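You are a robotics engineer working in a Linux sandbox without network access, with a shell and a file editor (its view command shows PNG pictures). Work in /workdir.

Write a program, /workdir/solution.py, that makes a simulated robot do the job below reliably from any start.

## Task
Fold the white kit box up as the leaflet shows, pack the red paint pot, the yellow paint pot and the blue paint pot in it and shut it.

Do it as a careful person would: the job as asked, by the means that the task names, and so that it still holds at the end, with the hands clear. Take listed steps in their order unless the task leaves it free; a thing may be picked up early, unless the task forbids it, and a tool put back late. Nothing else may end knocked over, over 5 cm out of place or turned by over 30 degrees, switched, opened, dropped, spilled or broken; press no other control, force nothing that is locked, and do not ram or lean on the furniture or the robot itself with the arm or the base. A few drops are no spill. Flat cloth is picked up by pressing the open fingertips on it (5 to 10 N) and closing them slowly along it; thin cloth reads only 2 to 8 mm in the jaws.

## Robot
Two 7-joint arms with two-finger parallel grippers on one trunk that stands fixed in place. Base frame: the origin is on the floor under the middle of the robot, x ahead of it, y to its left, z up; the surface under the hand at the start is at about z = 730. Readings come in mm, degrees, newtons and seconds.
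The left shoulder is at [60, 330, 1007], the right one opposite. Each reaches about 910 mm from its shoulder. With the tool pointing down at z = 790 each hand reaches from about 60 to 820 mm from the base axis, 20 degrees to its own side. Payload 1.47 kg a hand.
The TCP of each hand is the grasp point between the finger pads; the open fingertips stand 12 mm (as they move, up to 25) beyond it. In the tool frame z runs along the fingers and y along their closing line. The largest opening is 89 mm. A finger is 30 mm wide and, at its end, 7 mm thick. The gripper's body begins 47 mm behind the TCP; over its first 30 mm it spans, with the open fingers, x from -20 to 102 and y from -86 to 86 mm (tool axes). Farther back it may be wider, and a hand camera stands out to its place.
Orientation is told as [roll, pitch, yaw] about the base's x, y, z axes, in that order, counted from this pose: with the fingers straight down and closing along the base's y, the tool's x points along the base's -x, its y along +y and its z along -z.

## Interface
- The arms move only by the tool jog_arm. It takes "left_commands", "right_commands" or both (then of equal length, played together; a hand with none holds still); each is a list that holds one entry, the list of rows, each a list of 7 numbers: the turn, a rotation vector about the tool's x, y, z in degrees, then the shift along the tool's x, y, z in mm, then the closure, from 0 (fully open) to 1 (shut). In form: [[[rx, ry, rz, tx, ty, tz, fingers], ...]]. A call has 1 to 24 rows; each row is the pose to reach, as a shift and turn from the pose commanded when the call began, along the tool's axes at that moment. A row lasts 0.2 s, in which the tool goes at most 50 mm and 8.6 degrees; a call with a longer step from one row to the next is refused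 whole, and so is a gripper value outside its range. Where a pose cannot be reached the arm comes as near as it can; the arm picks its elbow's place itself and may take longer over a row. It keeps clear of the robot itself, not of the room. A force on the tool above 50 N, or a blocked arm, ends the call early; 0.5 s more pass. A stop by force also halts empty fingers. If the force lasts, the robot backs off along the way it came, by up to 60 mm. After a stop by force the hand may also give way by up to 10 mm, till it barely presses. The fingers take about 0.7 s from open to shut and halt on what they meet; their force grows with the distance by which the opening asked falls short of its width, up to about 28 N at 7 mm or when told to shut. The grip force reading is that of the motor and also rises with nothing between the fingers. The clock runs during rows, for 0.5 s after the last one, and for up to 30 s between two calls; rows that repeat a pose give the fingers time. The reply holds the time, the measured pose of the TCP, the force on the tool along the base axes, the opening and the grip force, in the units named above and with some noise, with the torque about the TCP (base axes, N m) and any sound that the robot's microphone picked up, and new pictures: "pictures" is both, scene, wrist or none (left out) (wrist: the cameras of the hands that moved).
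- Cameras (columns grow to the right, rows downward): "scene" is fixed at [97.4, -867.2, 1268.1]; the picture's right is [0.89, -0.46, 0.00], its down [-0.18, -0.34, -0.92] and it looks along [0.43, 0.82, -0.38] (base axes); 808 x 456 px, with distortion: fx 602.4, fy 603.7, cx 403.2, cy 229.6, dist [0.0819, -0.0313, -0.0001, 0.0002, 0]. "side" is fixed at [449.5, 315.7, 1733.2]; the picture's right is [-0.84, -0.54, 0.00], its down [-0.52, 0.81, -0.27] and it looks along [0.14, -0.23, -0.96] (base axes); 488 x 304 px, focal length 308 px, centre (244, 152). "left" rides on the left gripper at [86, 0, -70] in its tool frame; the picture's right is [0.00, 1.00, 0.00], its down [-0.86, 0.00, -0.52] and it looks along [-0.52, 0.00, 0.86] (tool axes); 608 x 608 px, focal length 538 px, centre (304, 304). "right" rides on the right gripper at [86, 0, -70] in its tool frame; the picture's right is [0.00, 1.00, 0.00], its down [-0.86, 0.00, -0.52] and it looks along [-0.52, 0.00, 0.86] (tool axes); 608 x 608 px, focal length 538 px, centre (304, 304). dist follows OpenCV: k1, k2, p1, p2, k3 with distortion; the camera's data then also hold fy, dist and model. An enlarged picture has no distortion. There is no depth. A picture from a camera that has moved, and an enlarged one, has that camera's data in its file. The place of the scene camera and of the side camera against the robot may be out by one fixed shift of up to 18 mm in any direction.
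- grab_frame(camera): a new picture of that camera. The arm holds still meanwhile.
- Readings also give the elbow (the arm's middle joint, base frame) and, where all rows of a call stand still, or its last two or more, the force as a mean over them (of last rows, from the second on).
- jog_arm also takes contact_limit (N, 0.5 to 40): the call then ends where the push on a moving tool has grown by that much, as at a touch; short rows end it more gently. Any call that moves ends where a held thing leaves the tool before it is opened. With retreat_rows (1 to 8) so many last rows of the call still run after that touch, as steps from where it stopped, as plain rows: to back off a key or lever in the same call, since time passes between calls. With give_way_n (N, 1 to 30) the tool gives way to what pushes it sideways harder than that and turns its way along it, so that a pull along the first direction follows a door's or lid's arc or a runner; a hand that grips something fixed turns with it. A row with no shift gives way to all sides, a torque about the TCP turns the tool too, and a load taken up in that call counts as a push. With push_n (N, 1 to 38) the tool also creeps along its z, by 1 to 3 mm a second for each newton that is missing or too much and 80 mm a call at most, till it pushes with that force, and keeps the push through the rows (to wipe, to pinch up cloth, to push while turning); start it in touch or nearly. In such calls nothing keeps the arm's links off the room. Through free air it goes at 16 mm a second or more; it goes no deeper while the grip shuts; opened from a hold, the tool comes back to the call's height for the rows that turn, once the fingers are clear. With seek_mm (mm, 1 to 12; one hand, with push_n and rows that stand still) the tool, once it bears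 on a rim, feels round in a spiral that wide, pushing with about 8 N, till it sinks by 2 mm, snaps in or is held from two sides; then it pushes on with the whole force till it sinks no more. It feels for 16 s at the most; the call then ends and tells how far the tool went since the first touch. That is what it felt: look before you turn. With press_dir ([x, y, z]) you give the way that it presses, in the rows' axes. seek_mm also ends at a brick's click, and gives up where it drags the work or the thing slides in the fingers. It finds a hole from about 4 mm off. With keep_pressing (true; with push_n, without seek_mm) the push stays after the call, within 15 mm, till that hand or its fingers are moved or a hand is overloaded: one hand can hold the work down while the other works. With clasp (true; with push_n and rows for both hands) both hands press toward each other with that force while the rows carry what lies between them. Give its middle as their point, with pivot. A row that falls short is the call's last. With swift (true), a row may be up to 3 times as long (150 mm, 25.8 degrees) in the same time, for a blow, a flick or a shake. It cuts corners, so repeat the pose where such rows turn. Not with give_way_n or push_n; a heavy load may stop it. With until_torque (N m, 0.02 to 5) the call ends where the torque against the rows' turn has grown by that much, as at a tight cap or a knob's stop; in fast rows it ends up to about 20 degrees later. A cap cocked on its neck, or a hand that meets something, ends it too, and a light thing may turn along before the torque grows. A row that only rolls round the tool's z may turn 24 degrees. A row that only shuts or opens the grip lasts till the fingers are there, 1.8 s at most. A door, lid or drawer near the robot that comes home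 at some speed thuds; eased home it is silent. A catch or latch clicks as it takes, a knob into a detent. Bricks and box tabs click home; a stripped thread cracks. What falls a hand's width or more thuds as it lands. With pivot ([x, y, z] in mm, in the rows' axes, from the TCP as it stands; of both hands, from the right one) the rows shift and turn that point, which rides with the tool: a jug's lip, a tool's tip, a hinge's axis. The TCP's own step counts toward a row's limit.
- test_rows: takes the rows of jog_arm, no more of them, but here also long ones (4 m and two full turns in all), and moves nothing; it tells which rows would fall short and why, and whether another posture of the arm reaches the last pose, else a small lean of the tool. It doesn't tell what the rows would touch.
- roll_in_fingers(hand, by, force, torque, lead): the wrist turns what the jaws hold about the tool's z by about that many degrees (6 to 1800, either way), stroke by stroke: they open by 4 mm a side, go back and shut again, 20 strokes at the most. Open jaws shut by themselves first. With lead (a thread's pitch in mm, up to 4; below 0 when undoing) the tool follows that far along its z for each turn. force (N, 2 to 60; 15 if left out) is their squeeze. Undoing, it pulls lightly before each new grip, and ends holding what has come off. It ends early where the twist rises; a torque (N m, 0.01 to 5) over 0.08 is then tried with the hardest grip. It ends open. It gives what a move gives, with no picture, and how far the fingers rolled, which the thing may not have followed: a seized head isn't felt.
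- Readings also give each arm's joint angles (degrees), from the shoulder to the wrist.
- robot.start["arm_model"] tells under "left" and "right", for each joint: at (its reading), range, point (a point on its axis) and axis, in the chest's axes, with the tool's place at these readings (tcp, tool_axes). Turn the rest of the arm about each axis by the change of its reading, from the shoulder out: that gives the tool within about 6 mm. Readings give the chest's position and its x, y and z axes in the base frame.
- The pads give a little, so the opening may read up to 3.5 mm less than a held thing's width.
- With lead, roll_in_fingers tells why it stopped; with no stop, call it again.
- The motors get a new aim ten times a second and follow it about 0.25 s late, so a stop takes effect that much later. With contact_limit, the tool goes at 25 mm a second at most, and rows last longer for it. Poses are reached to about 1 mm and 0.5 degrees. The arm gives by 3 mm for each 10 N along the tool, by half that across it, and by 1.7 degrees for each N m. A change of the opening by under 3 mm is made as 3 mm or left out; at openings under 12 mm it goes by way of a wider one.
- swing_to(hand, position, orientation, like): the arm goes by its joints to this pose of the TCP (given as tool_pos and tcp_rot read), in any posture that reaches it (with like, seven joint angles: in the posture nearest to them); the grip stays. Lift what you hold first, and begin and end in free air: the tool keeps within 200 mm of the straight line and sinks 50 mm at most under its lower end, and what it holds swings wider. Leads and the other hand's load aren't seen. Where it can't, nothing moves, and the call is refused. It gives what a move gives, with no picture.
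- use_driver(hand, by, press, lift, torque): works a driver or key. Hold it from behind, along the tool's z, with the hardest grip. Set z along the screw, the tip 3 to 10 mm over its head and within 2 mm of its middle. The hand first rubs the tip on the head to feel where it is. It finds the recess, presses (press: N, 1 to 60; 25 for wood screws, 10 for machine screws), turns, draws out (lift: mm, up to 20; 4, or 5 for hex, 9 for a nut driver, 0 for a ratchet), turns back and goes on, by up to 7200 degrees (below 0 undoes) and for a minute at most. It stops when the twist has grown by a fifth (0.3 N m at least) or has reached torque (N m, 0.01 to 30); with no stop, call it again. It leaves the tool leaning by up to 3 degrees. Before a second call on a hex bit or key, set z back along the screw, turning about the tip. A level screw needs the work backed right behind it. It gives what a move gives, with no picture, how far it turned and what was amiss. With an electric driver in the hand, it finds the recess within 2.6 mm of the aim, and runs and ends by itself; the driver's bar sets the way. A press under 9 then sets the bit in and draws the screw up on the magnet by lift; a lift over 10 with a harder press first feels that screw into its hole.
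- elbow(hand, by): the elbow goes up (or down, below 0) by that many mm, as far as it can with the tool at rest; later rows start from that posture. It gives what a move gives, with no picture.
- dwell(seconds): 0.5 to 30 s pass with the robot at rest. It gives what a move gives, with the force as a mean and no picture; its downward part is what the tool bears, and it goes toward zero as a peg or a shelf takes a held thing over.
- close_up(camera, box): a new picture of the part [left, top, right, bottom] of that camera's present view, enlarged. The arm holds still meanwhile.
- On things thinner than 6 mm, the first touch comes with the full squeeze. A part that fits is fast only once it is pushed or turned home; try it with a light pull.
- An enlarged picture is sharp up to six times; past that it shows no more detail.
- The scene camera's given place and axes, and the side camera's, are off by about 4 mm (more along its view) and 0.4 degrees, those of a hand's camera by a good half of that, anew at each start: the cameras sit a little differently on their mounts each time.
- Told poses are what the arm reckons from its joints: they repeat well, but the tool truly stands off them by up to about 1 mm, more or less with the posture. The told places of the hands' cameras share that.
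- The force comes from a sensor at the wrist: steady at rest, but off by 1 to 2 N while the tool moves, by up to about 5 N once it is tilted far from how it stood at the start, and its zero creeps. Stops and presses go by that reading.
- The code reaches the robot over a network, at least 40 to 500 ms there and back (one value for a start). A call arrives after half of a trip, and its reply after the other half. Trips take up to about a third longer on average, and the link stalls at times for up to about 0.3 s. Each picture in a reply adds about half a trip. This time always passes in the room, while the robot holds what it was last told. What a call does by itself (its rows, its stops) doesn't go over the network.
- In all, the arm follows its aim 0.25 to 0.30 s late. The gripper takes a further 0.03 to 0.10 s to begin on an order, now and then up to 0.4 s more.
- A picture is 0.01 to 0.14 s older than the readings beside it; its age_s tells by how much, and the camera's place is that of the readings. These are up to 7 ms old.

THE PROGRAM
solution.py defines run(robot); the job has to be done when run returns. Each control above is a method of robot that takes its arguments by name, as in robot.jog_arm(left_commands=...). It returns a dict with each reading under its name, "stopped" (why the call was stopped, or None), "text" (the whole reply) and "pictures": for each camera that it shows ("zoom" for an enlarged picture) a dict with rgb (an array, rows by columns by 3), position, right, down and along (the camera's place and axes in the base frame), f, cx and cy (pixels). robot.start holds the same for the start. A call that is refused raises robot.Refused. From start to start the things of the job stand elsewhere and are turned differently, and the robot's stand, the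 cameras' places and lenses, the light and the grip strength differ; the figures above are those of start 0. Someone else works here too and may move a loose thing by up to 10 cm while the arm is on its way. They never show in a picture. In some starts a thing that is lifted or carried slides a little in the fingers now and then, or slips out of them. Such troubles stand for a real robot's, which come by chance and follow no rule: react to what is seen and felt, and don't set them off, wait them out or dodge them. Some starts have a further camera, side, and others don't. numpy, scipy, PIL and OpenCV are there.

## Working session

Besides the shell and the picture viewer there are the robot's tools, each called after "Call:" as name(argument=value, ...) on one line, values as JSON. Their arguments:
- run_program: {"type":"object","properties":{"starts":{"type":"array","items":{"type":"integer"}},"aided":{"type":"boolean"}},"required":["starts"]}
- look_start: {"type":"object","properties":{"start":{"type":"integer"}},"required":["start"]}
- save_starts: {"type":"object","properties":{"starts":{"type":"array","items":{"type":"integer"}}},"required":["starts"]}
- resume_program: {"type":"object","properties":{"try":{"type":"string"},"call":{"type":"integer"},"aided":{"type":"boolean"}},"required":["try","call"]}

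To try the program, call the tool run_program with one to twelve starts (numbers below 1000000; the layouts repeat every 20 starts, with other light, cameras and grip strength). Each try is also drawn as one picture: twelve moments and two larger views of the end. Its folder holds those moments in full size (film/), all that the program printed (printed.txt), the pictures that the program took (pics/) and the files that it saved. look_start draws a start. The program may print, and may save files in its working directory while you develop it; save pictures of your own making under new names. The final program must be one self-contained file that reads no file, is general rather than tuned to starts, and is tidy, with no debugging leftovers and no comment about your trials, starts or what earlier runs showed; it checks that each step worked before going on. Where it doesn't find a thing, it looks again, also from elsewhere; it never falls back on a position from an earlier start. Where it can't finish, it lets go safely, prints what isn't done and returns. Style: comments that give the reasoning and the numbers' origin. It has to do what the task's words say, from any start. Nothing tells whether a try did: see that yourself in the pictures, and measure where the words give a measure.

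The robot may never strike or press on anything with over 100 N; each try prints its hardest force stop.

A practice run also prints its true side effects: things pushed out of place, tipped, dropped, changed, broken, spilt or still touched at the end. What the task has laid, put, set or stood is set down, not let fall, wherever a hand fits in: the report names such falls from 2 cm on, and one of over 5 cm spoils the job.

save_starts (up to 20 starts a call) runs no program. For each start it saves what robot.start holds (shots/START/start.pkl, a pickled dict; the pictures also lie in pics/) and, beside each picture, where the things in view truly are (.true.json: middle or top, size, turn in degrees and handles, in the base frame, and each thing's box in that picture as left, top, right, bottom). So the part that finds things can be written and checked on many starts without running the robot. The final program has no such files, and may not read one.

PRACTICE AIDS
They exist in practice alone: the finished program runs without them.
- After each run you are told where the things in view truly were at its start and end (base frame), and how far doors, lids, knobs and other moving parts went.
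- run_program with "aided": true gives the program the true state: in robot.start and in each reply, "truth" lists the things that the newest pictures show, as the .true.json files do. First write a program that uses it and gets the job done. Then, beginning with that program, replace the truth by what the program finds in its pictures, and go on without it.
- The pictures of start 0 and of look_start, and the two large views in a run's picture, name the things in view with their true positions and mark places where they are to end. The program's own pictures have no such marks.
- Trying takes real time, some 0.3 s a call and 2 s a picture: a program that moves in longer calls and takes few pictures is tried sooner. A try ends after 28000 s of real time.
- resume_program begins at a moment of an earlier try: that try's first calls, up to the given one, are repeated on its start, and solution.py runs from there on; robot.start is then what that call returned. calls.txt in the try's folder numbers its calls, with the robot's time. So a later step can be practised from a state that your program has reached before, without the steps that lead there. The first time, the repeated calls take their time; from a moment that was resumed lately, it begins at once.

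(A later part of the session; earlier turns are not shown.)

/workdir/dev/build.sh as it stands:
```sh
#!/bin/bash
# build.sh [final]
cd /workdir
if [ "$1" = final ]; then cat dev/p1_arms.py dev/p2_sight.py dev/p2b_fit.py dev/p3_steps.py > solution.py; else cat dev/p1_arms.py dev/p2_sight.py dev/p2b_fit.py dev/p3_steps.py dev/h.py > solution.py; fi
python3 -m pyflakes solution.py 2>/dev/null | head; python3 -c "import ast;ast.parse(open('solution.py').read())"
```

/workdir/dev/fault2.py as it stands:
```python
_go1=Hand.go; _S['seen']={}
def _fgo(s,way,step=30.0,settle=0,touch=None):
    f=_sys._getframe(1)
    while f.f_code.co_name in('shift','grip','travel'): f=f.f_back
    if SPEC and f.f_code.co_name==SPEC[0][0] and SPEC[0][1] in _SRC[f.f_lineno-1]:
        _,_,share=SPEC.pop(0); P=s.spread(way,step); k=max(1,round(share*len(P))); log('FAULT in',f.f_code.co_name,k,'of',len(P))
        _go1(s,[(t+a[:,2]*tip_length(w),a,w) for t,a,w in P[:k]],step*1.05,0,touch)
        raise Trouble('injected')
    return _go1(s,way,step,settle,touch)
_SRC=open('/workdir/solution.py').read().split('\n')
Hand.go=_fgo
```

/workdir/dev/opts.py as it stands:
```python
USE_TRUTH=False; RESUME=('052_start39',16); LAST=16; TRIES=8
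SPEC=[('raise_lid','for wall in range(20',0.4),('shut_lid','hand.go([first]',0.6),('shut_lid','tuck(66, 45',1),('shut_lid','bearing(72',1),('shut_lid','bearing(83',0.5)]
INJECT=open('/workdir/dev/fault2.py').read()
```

View /workdir/runs/057_start39/film.png

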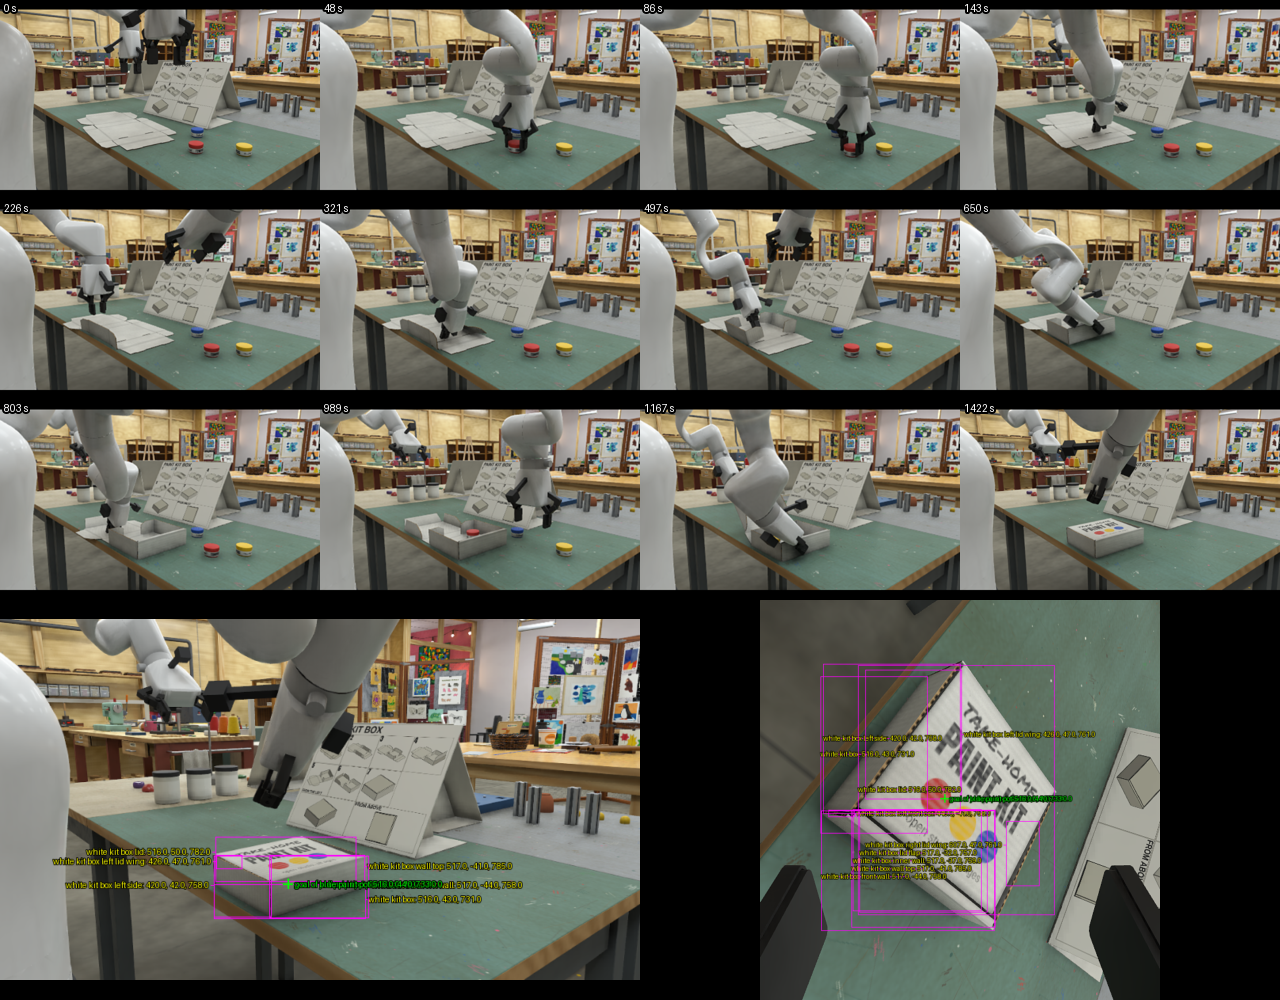

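```bash
cd /workdir && echo "USE_TRUTH=False; RESUME=None; LAST=99; TRIES=3" > dev/opts.py && dev/build.sh final && wc -l solution.py && awk 'length>125' solution.py | wc -l; grep -n -i -E "trial|start [0-9]|debug|earlier|run[s ]" solution.py | head; ls pics | head
```

```text
1656 solution.py
5
332:CELL = 3.0                                      # the plan of the table: rows run along x, columns along y
571:            run = (end - start) @ pixels
1521:        run = on_lid(90, lid, 57.0)[0] - [88.3, 47.0]       # from the lower finger on the back wall
```

Call:
run_program(starts=[60,61,62,63,64,65,66,67,68,69,70,71], aided=false)

```text
start 60: the program ran to its end; ended at 1040 s after 426 calls; force stops 0; side effects: none; picture: runs/058_start60/film.png
truly, at the start (base frame, mm): white kit box middle [642.0, 188.0, 731.0], turned -15.0 degrees; red paint pot middle [558.0, -57.0, 744.0], turned -14.0 degrees; white kit box inside top [643.0, 190.0, 733.0], turned -15.0 degrees; yellow paint pot middle [561.0, -178.0, 744.0], turned 109.0 degrees; blue paint pot middle [672.0, -159.0, 744.0], turned -153.0 degrees; white kit box left side middle [523.0, 221.0, 731.0], turned to 0.0 degrees (shut 90.0, open 0.0); white kit box left back ear middle [553.0, 329.0, 731.0], turned to 0.0 degrees (shut 90.0, open 0.0); white kit box left front ear middle [494.0, 112.0, 731.0], turned to -0.0 degrees (shut 90.0, open 0.0); white kit box left lid wing middle [593.0, 435.0, 731.0], turned to 0.0 degrees (shut 90.0, open 0.0); white kit box back wall middle [672.0, 297.0, 731.0], turned to -0.0 degrees (shut 90.0, open 0.0); white kit box front wall middle [612.0, 79.0, 731.0], turned to -0.0 degrees (shut 90.0, open 0.0); white kit box wall top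 middle [604.0, 50.0, 731.0], turned to -0.0 degrees (shut 90.0, open 0.0); white kit box inner wall middle [597.0, 22.0, 731.0], turned to -0.0 degrees (shut 90.0, open 0.0); white kit box lid middle [701.0, 402.0, 731.0], turned to 0.0 degrees (shut 90.0, open 0.0); white kit box right side middle [761.0, 156.0, 731.0], turned to 0.0 degrees (shut 90.0, open 0.0)
truly, at the end (base frame, mm): white kit box middle [565.0, 30.0, 731.0], turned 1.0 degrees; red paint pot middle [612.0, 60.0, 747.0], turned -24.0 degrees; white kit box inside top [565.0, 32.0, 733.0], turned 1.0 degrees; yellow paint pot middle [519.0, 57.0, 747.0], turned 106.0 degrees; blue paint pot middle [565.0, 8.0, 747.0], turned -156.0 degrees; white kit box left front ear middle [499.0, -55.0, 758.0], turned to 89.6 degrees (shut 90.0, open 0.0); white kit box wall top middle [566.0, -54.0, 785.0], turned to 88.5 degrees (shut 90.0, open 0.0); white kit box front wall middle [566.0, -57.0, 758.0], turned to 89.5 degrees (shut 90.0, open 0.0); white kit box inner wall middle [566.0, -50.0, 759.0], turned to 90.7 degrees (shut 90.0, open 0.0); white kit box lid flap middle [566.0, -45.0, 756.0], turned to 85.2 degrees (shut 90.0, open 0.0); white kit box left side middle [468.0, 28.0, 758.0], turned to 89.7 degrees (shut 90.0, open 0.0); white kit box left lid wing middle [475.0, 33.0, 761.0], turned to 96.4 degrees (shut 90.0, open 0.0); white kit box lid middle [565.0, 37.0, 781.0], turned to 94.5 degrees (shut 90.0, open 0.0); white kit box right front ear middle [633.0, -52.0, 758.0], turned to 89.6 degrees (shut 90.0, open 0.0); white kit box left back ear middle [496.0, 112.0, 758.0], turned to 89.5 degrees (shut 90.0, open 0.0); white kit box right lid wing middle [655.0, 36.0, 761.0],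 turned to 95.6 degrees (shut 90.0, open 0.0)
truly, parts that move: white kit box left side turns from 90 (shut) to 0 (open) degrees: 0 at the start, 0 to 143.2 on the way, 89.7 at the end; white kit box left back ear turns from 90 (shut) to 0 (open) degrees: 0 at the start, -19.5 to 163.1 on the way, 89.5 at the end; white kit box left front ear turns from 90 (shut) to 0 (open) degrees: -0 at the start, -19.5 to 162.8 on the way, 89.6 at the end; white kit box left lid wing turns from 90 (shut) to 0 (open) degrees: 0 at the start, -0.1 to 167.1 on the way, 96.4 at the end; white kit box back wall turns from 90 (shut) to 0 (open) degrees: -0 at the start, -1.6 to 90.5 on the way, 87.8 at the end; white kit box front wall turns from 90 (shut) to 0 (open) degrees: -0 at the start, -0.1 to 90.5 on the way, 89.5 at the end; white kit box wall top turns from 90 (shut) to 0 (open) degrees: -0 at the start, -0 to 88.7 on the way, 88.5 at the end; white kit box inner wall turns from 90 (shut) to 0 (open) degrees: -0 at the start, -0 to 122.7 on the way, 90.7 at the end
The box is folded, packed and shut.

start 61: the program ran to its end; ended at 886 s after 425 calls; force stops 0; side effects: none; picture: runs/058_start61/film.png
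truly, at the start (base frame, mm): white kit box middle [494.0, 240.0, 731.0], turned 13.0 degrees; red paint pot middle [506.0, -104.0, 744.0], turned 129.0 degrees; white kit box inside top [493.0, 242.0, 733.0], turned 13.0 degrees; yellow paint pot middle [670.0, -197.0, 744.0], turned -111.0 degrees; blue paint pot middle [554.0, -210.0, 744.0], turned 3.0 degrees; white kit box left side middle [374.0, 212.0, 731.0], turned to 0.0 degrees (shut 90.0, open 0.0); white kit box left front ear middle [399.0, 103.0, 731.0], turned to -0.0 degrees (shut 90.0, open 0.0); white kit box front wall middle [519.0, 130.0, 731.0], turned to -0.0 degrees (shut 90.0, open 0.0); white kit box wall top middle [526.0, 101.0, 731.0], turned to -0.0 degrees (shut 90.0, open 0.0); white kit box left back ear middle [348.0, 322.0, 731.0], turned to 0.0 degrees (shut 90.0, open 0.0); white kit box inner wall middle [533.0, 72.0, 731.0], turned to -0.0 degrees (shut 90.0, open 0.0); white kit box back wall middle [468.0, 351.0, 731.0], turned to -0.0 degrees (shut 90.0, open 0.0); white kit box right side middle [614.0, 268.0, 731.0], turned to 0.0 degrees (shut 90.0, open 0.0); white kit box right front ear middle [639.0, 158.0, 731.0], turned to -0.0 degrees (shut 90.0, open 0.0); white kit box right back ear middle [588.0, 378.0, 731.0], turned to 0.0 degrees (shut 90.0, open 0.0); white kit box left lid wing middle [333.0, 434.0, 731.0], turned to 0.0 degrees (shut 90.0, open 0.0)
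truly, at the end (base frame, mm): white kit box middle [426.0, 27.0, 731.0], turned 1.0 degrees; red paint pot middle [472.0, 56.0, 747.0], turned 128.0 degrees; white kit box inside top [426.0, 29.0, 733.0], turned 1.0 degrees; yellow paint pot middle [377.0, 54.0, 747.0], turned -111.0 degrees; blue paint pot middle [427.0, 5.0, 747.0], turned 2.0 degrees; white kit box left front ear middle [360.0, -57.0, 758.0], turned to 89.6 degrees (shut 90.0, open 0.0); white kit box wall top middle [427.0, -56.0, 785.0], turned to 87.3 degrees (shut 90.0, open 0.0); white kit box front wall middle [427.0, -60.0, 758.0], turned to 89.5 degrees (shut 90.0, open 0.0); white kit box inner wall middle [427.0, -53.0, 759.0], turned to 92.0 degrees (shut 90.0, open 0.0); white kit box lid flap middle [427.0, -48.0, 756.0], turned to 85.5 degrees (shut 90.0, open 0.0); white kit box left side middle [330.0, 26.0, 758.0], turned to 89.6 degrees (shut 90.0, open 0.0); white kit box left lid wing middle [337.0, 30.0, 761.0], turned to 96.8 degrees (shut 90.0, open 0.0); white kit box lid middle [426.0, 34.0, 781.0], turned to 94.3 degrees (shut 90.0, open 0.0); white kit box right front ear middle [494.0, -56.0, 758.0], turned to 89.6 degrees (shut 90.0, open 0.0); white kit box left back ear middle [358.0, 110.0, 758.0], turned to 89.5 degrees (shut 90.0, open 0.0); white kit box right lid wing middle [516.0, 32.0, 761.0], turned to 97.2 degrees (shut 90.0, open 0.0)
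truly, parts that move: white kit box left side turns from 90 (shut) to 0 (open) degrees: 0 at the start, 0 to 143.9 on the way, 89.6 at the end; white kit box left front ear turns from 90 (shut) to 0 (open) degrees: -0 at the start, -21.4 to 161.3 on the way, 89.6 at the end; white kit box front wall turns from 90 (shut) to 0 (open) degrees: -0 at the start, -0.1 to 90.5 on the way, 89.5 at the end; white kit box wall top turns from 90 (shut) to 0 (open) degrees: -0 at the start, -0 to 88.3 on the way, 87.3 at the end; white kit box left back ear turns from 90 (shut) to 0 (open) degrees: 0 at the start, -21.4 to 163.5 on the way, 89.5 at the end; white kit box inner wall turns from 90 (shut) to 0 (open) degrees: -0 at the start, -0 to 122.4 on the way, 92 at the end; white kit box back wall turns from 90 (shut) to 0 (open) degrees: -0 at the start, -1.2 to 90.5 on the way, 88 at the end; white kit box right side turns from 90 (shut) to 0 (open) degrees: 0 at the start, 0 to 141 on the way, 89.6 at the end
Could not clear the way: the fingers have missed the red pot.
The box is folded, packed and shut.

start 62: the program ran to its end; ended at 1037 s after 474 calls; force stops 0; side effects: none; picture: runs/058_start62/film.png
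truly, at the start (base frame, mm): white kit box middle [459.0, 167.0, 731.0], turned -9.0 degrees; red paint pot middle [435.0, -197.0, 744.0], turned -122.0 degrees; white kit box inside top [459.0, 169.0, 733.0], turned -9.0 degrees; yellow paint pot middle [438.0, -99.0, 744.0], turned 18.0 degrees; blue paint pot middle [522.0, -193.0, 744.0], turned 121.0 degrees; white kit box left side middle [337.0, 186.0, 731.0], turned to 0.0 degrees (shut 90.0, open 0.0); white kit box inner wall middle [433.0, -3.0, 731.0], turned to -0.0 degrees (shut 90.0, open 0.0); white kit box front wall middle [442.0, 55.0, 731.0], turned to -0.0 degrees (shut 90.0, open 0.0); white kit box back wall middle [476.0, 279.0, 731.0], turned to -0.0 degrees (shut 90.0, open 0.0); white kit box wall top middle [438.0, 26.0, 731.0], turned to -0.0 degrees (shut 90.0, open 0.0); white kit box left front ear middle [321.0, 74.0, 731.0], turned to -0.0 degrees (shut 90.0, open 0.0); white kit box right side middle [581.0, 149.0, 731.0], turned to 0.0 degrees (shut 90.0, open 0.0); white kit box left back ear middle [354.0, 297.0, 731.0], turned to 0.0 degrees (shut 90.0, open 0.0); white kit box right front ear middle [564.0, 38.0, 731.0], turned to -0.0 degrees (shut 90.0, open 0.0); white kit box right back ear middle [598.0, 260.0, 731.0], turned to 0.0 degrees (shut 90.0, open 0.0); white kit box lid middle [492.0, 386.0, 731.0], turned to 0.0 degrees (shut 90.0, open 0.0)
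truly, at the end (base frame, mm): white kit box middle [429.0, 30.0, 731.0], turned 0.0 degrees; red paint pot middle [476.0, 60.0, 747.0], turned -130.0 degrees; white kit box inside top [429.0, 32.0, 733.0], turned 0.0 degrees; yellow paint pot middle [380.0, 59.0, 747.0], turned 9.0 degrees; blue paint pot middle [430.0, 8.0, 747.0], turned 117.0 degrees; white kit box left front ear middle [362.0, -54.0, 758.0], turned to 89.6 degrees (shut 90.0, open 0.0); white kit box wall top middle [430.0, -54.0, 785.0], turned to 88.4 degrees (shut 90.0, open 0.0); white kit box front wall middle [430.0, -57.0, 758.0], turned to 89.5 degrees (shut 90.0, open 0.0); white kit box inner wall middle [430.0, -50.0, 759.0], turned to 90.9 degrees (shut 90.0, open 0.0); white kit box lid flap middle [430.0, -45.0, 756.0], turned to 85.2 degrees (shut 90.0, open 0.0); white kit box left side middle [332.0, 29.0, 758.0], turned to 89.7 degrees (shut 90.0, open 0.0); white kit box left lid wing middle [340.0, 34.0, 761.0], turned to 96.9 degrees (shut 90.0, open 0.0); white kit box lid middle [429.0, 37.0, 781.0], turned to 94.5 degrees (shut 90.0, open 0.0); white kit box right front ear middle [497.0, -53.0, 758.0], turned to 89.6 degrees (shut 90.0, open 0.0); white kit box left back ear middle [361.0, 113.0, 758.0], turned to 89.5 degrees (shut 90.0, open 0.0); white kit box right lid wing middle [518.0, 35.0, 761.0], turned to 97.5 degrees (shut 90.0, open 0.0)
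truly, parts that move: white kit box left side turns from 90 (shut) to 0 (open) degrees: 0 at the start, 0 to 143.9 on the way, 89.7 at the end; white kit box inner wall turns from 90 (shut) to 0 (open) degrees: -0 at the start, -0 to 123.3 on the way, 90.9 at the end; white kit box front wall turns from 90 (shut) to 0 (open) degrees: -0 at the start, -0.1 to 90.5 on the way, 89.5 at the end; white kit box back wall turns from 90 (shut) to 0 (open) degrees: -0 at the start, -1.4 to 90.5 on the way, 87.8 at the end; white kit box wall top turns from 90 (shut) to 0 (open) degrees: -0 at the start, -0 to 88.7 on the way, 88.4 at the end; white kit box left front ear turns from 90 (shut) to 0 (open) degrees: -0 at the start, -21.3 to 164.9 on the way, 89.6 at the end; white kit box right side turns from 90 (shut) to 0 (open) degrees: 0 at the start, 0 to 141.5 on the way, 89.7 at the end; white kit box left back ear turns from 90 (shut) to 0 (open) degrees: 0 at the start, -21.2 to 163.1 on the way, 89.5 at the end
Could not fold and lock the front wall: the front wall's tabs have not clicked home.
The box is folded, packed and shut.

start 63: the program ran to its end; ended at 940 s after 414 calls; force stops 0; side effects: none; picture: runs/058_start63/film.png
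truly, at the start (base frame, mm): white kit box middle [551.0, 110.0, 731.0], turned 28.0 degrees; red paint pot middle [528.0, -161.0, 744.0], turned -12.0 degrees; white kit box inside top [551.0, 112.0, 733.0], turned 28.0 degrees; yellow paint pot middle [638.0, -298.0, 744.0], turned -53.0 degrees; blue paint pot middle [556.0, -246.0, 744.0], turned 149.0 degrees; white kit box left side middle [442.0, 53.0, 731.0], turned to 0.0 degrees (shut 90.0, open 0.0); white kit box left back ear middle [390.0, 153.0, 731.0], turned to 0.0 degrees (shut 90.0, open 0.0); white kit box back wall middle [499.0, 211.0, 731.0], turned to -0.0 degrees (shut 90.0, open 0.0); white kit box left lid wing middle [348.0, 257.0, 731.0], turned to 0.0 degrees (shut 90.0, open 0.0); white kit box left front ear middle [494.0, -46.0, 731.0], turned to -0.0 degrees (shut 90.0, open 0.0); white kit box lid middle [449.0, 306.0, 731.0], turned to 0.0 degrees (shut 90.0, open 0.0); white kit box front wall middle [604.0, 10.0, 731.0], turned to -0.0 degrees (shut 90.0, open 0.0); white kit box wall top middle [618.0, -17.0, 731.0], turned to -0.0 degrees (shut 90.0, open 0.0); white kit box right back ear middle [608.0, 267.0, 731.0], turned to 0.0 degrees (shut 90.0, open 0.0); white kit box right side middle [661.0, 167.0, 731.0], turned to 0.0 degrees (shut 90.0, open 0.0); white kit box inner wall middle [631.0, -43.0, 731.0], turned to -0.0 degrees (shut 90.0, open 0.0)
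truly, at the end (base frame, mm): white kit box middle [518.0, 27.0, 731.0], turned 0.0 degrees; red paint pot middle [564.0, 54.0, 747.0], turned -20.0 degrees; white kit box inside top [518.0, 28.0, 733.0], turned 0.0 degrees; yellow paint pot middle [471.0, 56.0, 747.0], turned -44.0 degrees; blue paint pot middle [515.0, 3.0, 747.0], turned 153.0 degrees; white kit box left front ear middle [451.0, -57.0, 758.0], turned to 89.6 degrees (shut 90.0, open 0.0); white kit box wall top middle [519.0, -57.0, 785.0], turned to 88.5 degrees (shut 90.0, open 0.0); white kit box front wall middle [519.0, -60.0, 758.0], turned to 89.5 degrees (shut 90.0, open 0.0); white kit box inner wall middle [519.0, -53.0, 759.0], turned to 90.8 degrees (shut 90.0, open 0.0); white kit box lid flap middle [519.0, -48.0, 756.0], turned to 85.2 degrees (shut 90.0, open 0.0); white kit box left side middle [421.0, 26.0, 758.0], turned to 89.7 degrees (shut 90.0, open 0.0); white kit box left lid wing middle [428.0, 31.0, 761.0], turned to 95.8 degrees (shut 90.0, open 0.0); white kit box lid middle [518.0, 34.0, 781.0], turned to 94.5 degrees (shut 90.0, open 0.0); white kit box right front ear middle [586.0, -56.0, 758.0], turned to 89.6 degrees (shut 90.0, open 0.0); white kit box left back ear middle [450.0, 110.0, 758.0], turned to 89.5 degrees (shut 90.0, open 0.0); white kit box right lid wing middle [608.0, 32.0, 761.0], turned to 95.7 degrees (shut 90.0, open 0.0)
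truly, parts that move: white kit box left side turns from 90 (shut) to 0 (open) degrees: 0 at the start, 0 to 143 on the way, 89.7 at the end; white kit box left back ear turns from 90 (shut) to 0 (open) degrees: 0 at the start, -18.8 to 160 on the way, 89.5 at the end; white kit box back wall turns from 90 (shut) to 0 (open) degrees: -0 at the start, -1.3 to 90.4 on the way, 87.8 at the end; white kit box left lid wing turns from 90 (shut) to 0 (open) degrees: 0 at the start, 0 to 167.1 on the way, 95.8 at the end; white kit box left front ear turns from 90 (shut) to 0 (open) degrees: -0 at the start, -18.8 to 162 on the way, 89.6 at the end; white kit box lid turns from 90 (shut) to 0 (open) degrees: 0 at the start, -1 to 94.6 on the way, 94.5 at the end; white kit box front wall turns from 90 (shut) to 0 (open) degrees: -0 at the start, -0.1 to 90.5 on the way, 89.5 at the end; white kit box wall top turns from 90 (shut) to 0 (open) degrees: -0 at the start, -0 to 89.2 on the way, 88.5 at the end
The box is folded, packed and shut.

start 64: the program ran to its end; ended at 959 s after 429 calls; force stops 0; side effects: none; picture: runs/058_start64/film.png
truly, at the start (base frame, mm): white kit box middle [626.0, 142.0, 731.0], turned -6.0 degrees; red paint pot middle [568.0, -282.0, 744.0], turned -98.0 degrees; white kit box inside top [626.0, 144.0, 733.0], turned -6.0 degrees; yellow paint pot middle [621.0, -173.0, 744.0], turned -132.0 degrees; blue paint pot middle [758.0, -245.0, 744.0], turned 172.0 degrees; white kit box left side middle [503.0, 156.0, 731.0], turned to 0.0 degrees (shut 90.0, open 0.0); white kit box left back ear middle [516.0, 268.0, 731.0], turned to 0.0 degrees (shut 90.0, open 0.0); white kit box left front ear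 middle [491.0, 44.0, 731.0], turned to -0.0 degrees (shut 90.0, open 0.0); white kit box back wall middle [639.0, 255.0, 731.0], turned to -0.0 degrees (shut 90.0, open 0.0); white kit box left lid wing middle [539.0, 378.0, 731.0], turned to 0.0 degrees (shut 90.0, open 0.0); white kit box front wall middle [613.0, 29.0, 731.0], turned to -0.0 degrees (shut 90.0, open 0.0); white kit box wall top middle [610.0, 0.0, 731.0], turned to -0.0 degrees (shut 90.0, open 0.0); white kit box inner wall middle [607.0, -30.0, 731.0], turned to -0.0 degrees (shut 90.0, open 0.0); white kit box lid middle [651.0, 362.0, 731.0], turned to 0.0 degrees (shut 90.0, open 0.0); white kit box right side middle [748.0, 128.0, 731.0], turned to 0.0 degrees (shut 90.0, open 0.0); white kit box right back ear middle [761.0, 240.0, 731.0], turned to 0.0 degrees (shut 90.0, open 0.0)
truly, at the end (base frame, mm): white kit box middle [515.0, 30.0, 731.0], turned 1.0 degrees; red paint pot middle [561.0, 61.0, 747.0], turned -77.0 degrees; white kit box inside top [515.0, 32.0, 733.0], turned 1.0 degrees; yellow paint pot middle [467.0, 58.0, 747.0], turned -134.0 degrees; blue paint pot middle [516.0, 7.0, 747.0], turned 178.0 degrees; white kit box left front ear middle [450.0, -55.0, 758.0], turned to 89.6 degrees (shut 90.0, open 0.0); white kit box wall top middle [517.0, -53.0, 785.0], turned to 88.0 degrees (shut 90.0, open 0.0); white kit box front wall middle [517.0, -57.0, 758.0], turned to 89.5 degrees (shut 90.0, open 0.0); white kit box inner wall middle [517.0, -50.0, 759.0], turned to 91.3 degrees (shut 90.0, open 0.0); white kit box lid flap middle [517.0, -45.0, 757.0], turned to 85.4 degrees (shut 90.0, open 0.0); white kit box left side middle [419.0, 28.0, 758.0], turned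 to 89.6 degrees (shut 90.0, open 0.0); white kit box left lid wing middle [425.0, 32.0, 761.0], turned to 94.5 degrees (shut 90.0, open 0.0); white kit box lid middle [515.0, 37.0, 782.0], turned to 94.3 degrees (shut 90.0, open 0.0); white kit box right front ear middle [585.0, -52.0, 758.0], turned to 89.6 degrees (shut 90.0, open 0.0); white kit box left back ear middle [446.0, 112.0, 758.0], turned to 89.5 degrees (shut 90.0, open 0.0); white kit box right lid wing middle [605.0, 37.0, 761.0], turned to 95.9 degrees (shut 90.0, open 0.0)
truly, parts that move: white kit box left side turns from 90 (shut) to 0 (open) degrees: 0 at the start, 0 to 141.2 on the way, 89.6 at the end; white kit box left back ear turns from 90 (shut) to 0 (open) degrees: 0 at the start, -13.6 to 164.5 on the way, 89.5 at the end; white kit box left front ear turns from 90 (shut) to 0 (open) degrees: -0 at the start, -13.6 to 163.5 on the way, 89.6 at the end; white kit box back wall turns from 90 (shut) to 0 (open) degrees: -0 at the start, -1.2 to 90.5 on the way, 87.7 at the end; white kit box left lid wing turns from 90 (shut) to 0 (open) degrees: 0 at the start, -0.1 to 164.2 on the way, 94.5 at the end; white kit box front wall turns from 90 (shut) to 0 (open) degrees: -0 at the start, -0.1 to 90.7 on the way, 89.5 at the end; white kit box wall top turns from 90 (shut) to 0 (open) degrees: -0 at the start, -0 to 88.5 on the way, 88 at the end; white kit box inner wall turns from 90 (shut) to 0 (open) degrees: -0 at the start, -0 to 123.4 on the way, 91.3 at the end
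Could not pack the red pot: the fingers have missed the red pot.
The box is folded, packed and shut.

start 65: the program ran to its end; ended at 930 s after 427 calls; force stops 0; side effects: none; picture: runs/058_start65/film.png
truly, at the start (base frame, mm): white kit box middle [480.0, 170.0, 731.0], turned -11.0 degrees; red paint pot middle [705.0, -89.0, 744.0], turned -134.0 degrees; white kit box inside top [480.0, 171.0, 733.0], turned -11.0 degrees; yellow paint pot middle [628.0, -97.0, 744.0], turned -5.0 degrees; blue paint pot middle [369.0, -87.0, 744.0], turned 51.0 degrees; white kit box back wall middle [502.0, 281.0, 731.0], turned to -0.0 degrees (shut 90.0, open 0.0); white kit box left back ear middle [381.0, 304.0, 731.0], turned to 0.0 degrees (shut 90.0, open 0.0); white kit box left side middle [359.0, 194.0, 731.0], turned to 0.0 degrees (shut 90.0, open 0.0); white kit box lid middle [523.0, 387.0, 731.0], turned to 0.0 degrees (shut 90.0, open 0.0); white kit box right back ear middle [622.0, 256.0, 731.0], turned to 0.0 degrees (shut 90.0, open 0.0); white kit box left lid wing middle [413.0, 412.0, 731.0], turned to 0.0 degrees (shut 90.0, open 0.0); white kit box right side middle [601.0, 146.0, 731.0], turned to 0.0 degrees (shut 90.0, open 0.0); white kit box right lid wing middle [634.0, 368.0, 731.0], turned to 0.0 degrees (shut 90.0, open 0.0); white kit box front wall middle [458.0, 59.0, 731.0], turned to -0.0 degrees (shut 90.0, open 0.0); white kit box left front ear middle [337.0, 83.0, 731.0], turned to -0.0 degrees (shut 90.0, open 0.0); white kit box wall top middle [452.0, 29.0, 731.0], turned to -0.0 degrees (shut 90.0, open 0.0)
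truly, at the end (base frame, mm): white kit box middle [429.0, 26.0, 731.0], turned 0.0 degrees; red paint pot middle [474.0, 55.0, 747.0], turned -142.0 degrees; white kit box inside top [429.0, 28.0, 733.0], turned 0.0 degrees; yellow paint pot middle [381.0, 54.0, 747.0], turned -14.0 degrees; blue paint pot middle [429.0, 2.0, 747.0], turned 41.0 degrees; white kit box left front ear middle [362.0, -58.0, 758.0], turned to 89.6 degrees (shut 90.0, open 0.0); white kit box wall top middle [429.0, -57.0, 785.0], turned to 89.1 degrees (shut 90.0, open 0.0); white kit box front wall middle [429.0, -61.0, 758.0], turned to 89.5 degrees (shut 90.0, open 0.0); white kit box inner wall middle [429.0, -53.0, 759.0], turned to 90.1 degrees (shut 90.0, open 0.0); white kit box lid flap middle [429.0, -49.0, 756.0], turned to 85.2 degrees (shut 90.0, open 0.0); white kit box left side middle [332.0, 26.0, 758.0], turned to 89.7 degrees (shut 90.0, open 0.0); white kit box left lid wing middle [339.0, 30.0, 761.0], turned to 96.1 degrees (shut 90.0, open 0.0); white kit box lid middle [429.0, 33.0, 781.0], turned to 94.5 degrees (shut 90.0, open 0.0); white kit box right front ear middle [497.0, -57.0, 758.0], turned to 89.6 degrees (shut 90.0, open 0.0); white kit box left back ear middle [361.0, 109.0, 758.0], turned to 89.5 degrees (shut 90.0, open 0.0); white kit box right lid wing middle [518.0, 31.0, 761.0], turned to 96.6 degrees (shut 90.0, open 0.0)
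truly, parts that move: white kit box back wall turns from 90 (shut) to 0 (open) degrees: -0 at the start, -1.5 to 90.5 on the way, 87.8 at the end; white kit box left back ear turns from 90 (shut) to 0 (open) degrees: 0 at the start, -22.4 to 165.5 on the way, 89.5 at the end; white kit box left side turns from 90 (shut) to 0 (open) degrees: 0 at the start, 0 to 144.3 on the way, 89.7 at the end; white kit box lid turns from 90 (shut) to 0 (open) degrees: 0 at the start, -0.9 to 94.6 on the way, 94.5 at the end; white kit box right back ear turns from 90 (shut) to 0 (open) degrees: 0 at the start, -12.2 to 164.9 on the way, 89.5 at the end; white kit box left lid wing turns from 90 (shut) to 0 (open) degrees: 0 at the start, 0 to 167.6 on the way, 96.1 at the end; white kit box right side turns from 90 (shut) to 0 (open) degrees: 0 at the start, 0 to 140.6 on the way, 89.7 at the end; white kit box right lid wing turns from 90 (shut) to 0 (open) degrees: 0 at the start, 0 to 168.7 on the way, 96.6 at the end
The box is folded, packed and shut.

start 66: the program ran to its end; ended at 899 s after 432 calls; force stops 0; side effects: none; picture: runs/058_start66/film.png
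truly, at the start (base frame, mm): white kit box middle [645.0, 262.0, 731.0], turned -5.0 degrees; red paint pot middle [518.0, -146.0, 744.0], turned -106.0 degrees; white kit box inside top [645.0, 264.0, 733.0], turned -5.0 degrees; yellow paint pot middle [766.0, 5.0, 744.0], turned 95.0 degrees; blue paint pot middle [657.0, -31.0, 744.0], turned 48.0 degrees; white kit box left front ear middle [513.0, 161.0, 731.0], turned to -0.0 degrees (shut 90.0, open 0.0); white kit box left side middle [522.0, 273.0, 731.0], turned to 0.0 degrees (shut 90.0, open 0.0); white kit box left back ear middle [532.0, 385.0, 731.0], turned to 0.0 degrees (shut 90.0, open 0.0); white kit box front wall middle [635.0, 149.0, 731.0], turned to -0.0 degrees (shut 90.0, open 0.0); white kit box wall top middle [632.0, 120.0, 731.0], turned to -0.0 degrees (shut 90.0, open 0.0); white kit box inner wall middle [630.0, 90.0, 731.0], turned to -0.0 degrees (shut 90.0, open 0.0); white kit box back wall middle [655.0, 375.0, 731.0], turned to -0.0 degrees (shut 90.0, open 0.0)
truly, at the end (base frame, mm): white kit box middle [566.0, 28.0, 731.0], turned 0.0 degrees; red paint pot middle [614.0, 55.0, 747.0], turned -117.0 degrees; white kit box inside top [566.0, 30.0, 733.0], turned 0.0 degrees; yellow paint pot middle [518.0, 57.0, 747.0], turned 85.0 degrees; blue paint pot middle [566.0, 4.0, 747.0], turned 38.0 degrees; white kit box left front ear middle [498.0, -55.0, 758.0], turned to 89.6 degrees (shut 90.0, open 0.0); white kit box wall top middle [565.0, -56.0, 785.0], turned to 87.8 degrees (shut 90.0, open 0.0); white kit box front wall middle [565.0, -59.0, 758.0], turned to 89.5 degrees (shut 90.0, open 0.0); white kit box inner wall middle [565.0, -52.0, 759.0],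 turned to 91.4 degrees (shut 90.0, open 0.0); white kit box lid flap middle [565.0, -47.0, 756.0], turned to 85.2 degrees (shut 90.0, open 0.0); white kit box left side middle [469.0, 29.0, 758.0], turned to 89.7 degrees (shut 90.0, open 0.0); white kit box left lid wing middle [476.0, 33.0, 761.0], turned to 97.0 degrees (shut 90.0, open 0.0); white kit box lid middle [566.0, 35.0, 781.0], turned to 94.5 degrees (shut 90.0, open 0.0); white kit box right front ear middle [632.0, -56.0, 758.0], turned to 89.6 degrees (shut 90.0, open 0.0); white kit box left back ear middle [499.0, 112.0, 758.0], turned to 89.5 degrees (shut 90.0, open 0.0); white kit box right lid wing middle [656.0, 32.0, 761.0], turned to 96.3 degrees (shut 90.0, open 0.0)
truly, parts that move: white kit box left front ear turns from 90 (shut) to 0 (open) degrees: -0 at the start, -14.2 to 163.4 on the way, 89.6 at the end; white kit box left side turns from 90 (shut) to 0 (open) degrees: 0 at the start, 0 to 141.5 on the way, 89.7 at the end; white kit box left back ear turns from 90 (shut) to 0 (open) degrees: 0 at the start, -14.2 to 164.5 on the way, 89.5 at the end; white kit box front wall turns from 90 (shut) to 0 (open) degrees: -0 at the start, -0.1 to 90.6 on the way, 89.5 at the end; white kit box wall top turns from 90 (shut) to 0 (open) degrees: -0 at the start, -0 to 87.9 on the way, 87.8 at the end; white kit box inner wall turns from 90 (shut) to 0 (open) degrees: -0 at the start, -0 to 122.5 on the way, 91.4 at the end; white kit box back wall turns from 90 (shut) to 0 (open) degrees: -0 at the start, -1.5 to 90.5 on the way, 87.8 at the end; white kit box lid turns from 90 (shut) to 0 (open) degrees: 0 at the start, -1 to 94.6 on the way, 94.5 at the end
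The box is folded, packed and shut.

start 67: the program ran to its end; ended at 998 s after 437 calls; force stops 0; side effects: none; picture: runs/058_start67/film.png
truly, at the start (base frame, mm): white kit box middle [541.0, 184.0, 731.0], turned -3.0 degrees; red paint pot middle [442.0, -100.0, 744.0], turned 179.0 degrees; white kit box inside top [541.0, 185.0, 733.0], turned -3.0 degrees; yellow paint pot middle [665.0, -84.0, 744.0], turned 104.0 degrees; blue paint pot middle [746.0, -156.0, 744.0], turned 115.0 degrees; white kit box left side middle [418.0, 190.0, 731.0], turned to 0.0 degrees (shut 90.0, open 0.0); white kit box left front ear middle [413.0, 78.0, 731.0], turned to -0.0 degrees (shut 90.0, open 0.0); white kit box left back ear middle [424.0, 302.0, 731.0], turned to 0.0 degrees (shut 90.0, open 0.0); white kit box front wall middle [535.0, 70.0, 731.0], turned to -0.0 degrees (shut 90.0, open 0.0); white kit box back wall middle [547.0, 297.0, 731.0], turned to -0.0 degrees (shut 90.0, open 0.0); white kit box wall top middle [534.0, 41.0, 731.0], turned to -0.0 degrees (shut 90.0, open 0.0); white kit box inner wall middle [532.0, 11.0, 731.0], turned to -0.0 degrees (shut 90.0, open 0.0); white kit box left lid wing middle [440.0, 414.0, 731.0], turned to 0.0 degrees (shut 90.0, open 0.0); white kit box right side middle [664.0, 177.0, 731.0], turned to 0.0 degrees (shut 90.0, open 0.0); white kit box lid middle [553.0, 405.0, 731.0], turned to 0.0 degrees (shut 90.0, open 0.0); white kit box right front ear middle [658.0, 65.0, 731.0], turned to -0.0 degrees (shut 90.0, open 0.0)
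truly, at the end (base frame, mm): white kit box middle [465.0, 26.0, 731.0], turned 1.0 degrees; red paint pot middle [511.0, 55.0, 747.0], turned 175.0 degrees; white kit box inside top [465.0, 28.0, 733.0], turned 1.0 degrees; yellow paint pot middle [418.0, 53.0, 747.0], turned 95.0 degrees; blue paint pot middle [465.0, 3.0, 747.0], turned 115.0 degrees; white kit box left front ear middle [399.0, -59.0, 758.0], turned to 89.6 degrees (shut 90.0, open 0.0); white kit box wall top middle [466.0, -58.0, 785.0], turned to 87.3 degrees (shut 90.0, open 0.0); white kit box front wall middle [466.0, -61.0, 758.0], turned to 89.5 degrees (shut 90.0, open 0.0); white kit box inner wall middle [466.0, -54.0, 759.0], turned to 91.9 degrees (shut 90.0, open 0.0); white kit box lid flap middle [466.0, -49.0, 756.0], turned to 85.2 degrees (shut 90.0, open 0.0); white kit box left side middle [368.0, 24.0, 758.0], turned to 89.7 degrees (shut 90.0, open 0.0); white kit box left lid wing middle [375.0, 29.0, 761.0], turned to 96.9 degrees (shut 90.0, open 0.0); white kit box lid middle [465.0, 33.0, 781.0], turned to 94.5 degrees (shut 90.0, open 0.0); white kit box right front ear middle [534.0, -56.0, 758.0], turned to 89.6 degrees (shut 90.0, open 0.0); white kit box left back ear middle [396.0, 108.0, 758.0], turned to 89.5 degrees (shut 90.0, open 0.0); white kit box right lid wing middle [554.0, 32.0, 761.0], turned to 97.7 degrees (shut 90.0, open 0.0)
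truly, parts that move: white kit box left side turns from 90 (shut) to 0 (open) degrees: 0 at the start, 0 to 144 on the way, 89.7 at the end; white kit box left front ear turns from 90 (shut) to 0 (open) degrees: -0 at the start, -21.8 to 163.1 on the way, 89.6 at the end; white kit box left back ear turns from 90 (shut) to 0 (open) degrees: 0 at the start, -21.7 to 164.1 on the way, 89.5 at the end; white kit box front wall turns from 90 (shut) to 0 (open) degrees: -0 at the start, -0.1 to 90.5 on the way, 89.5 at the end; white kit box back wall turns from 90 (shut) to 0 (open) degrees: -0 at the start, -1.3 to 90.5 on the way, 87.8 at the end; white kit box wall top turns from 90 (shut) to 0 (open) degrees: -0 at the start, -0 to 88.3 on the way, 87.3 at the end; white kit box inner wall turns from 90 (shut) to 0 (open) degrees: -0 at the start, -0 to 122.6 on the way, 91.9 at the end; white kit box left lid wing turns from 90 (shut) to 0 (open) degrees: 0 at the start, 0 to 168.5 on the way, 96.9 at the end
Could not pack the red pot: the fingers have missed the red pot.
The box is folded, packed and shut.

start 68: the program ran to its end; ended at 897 s after 437 calls; force stops 0; side effects: none; picture: runs/058_start68/film.png
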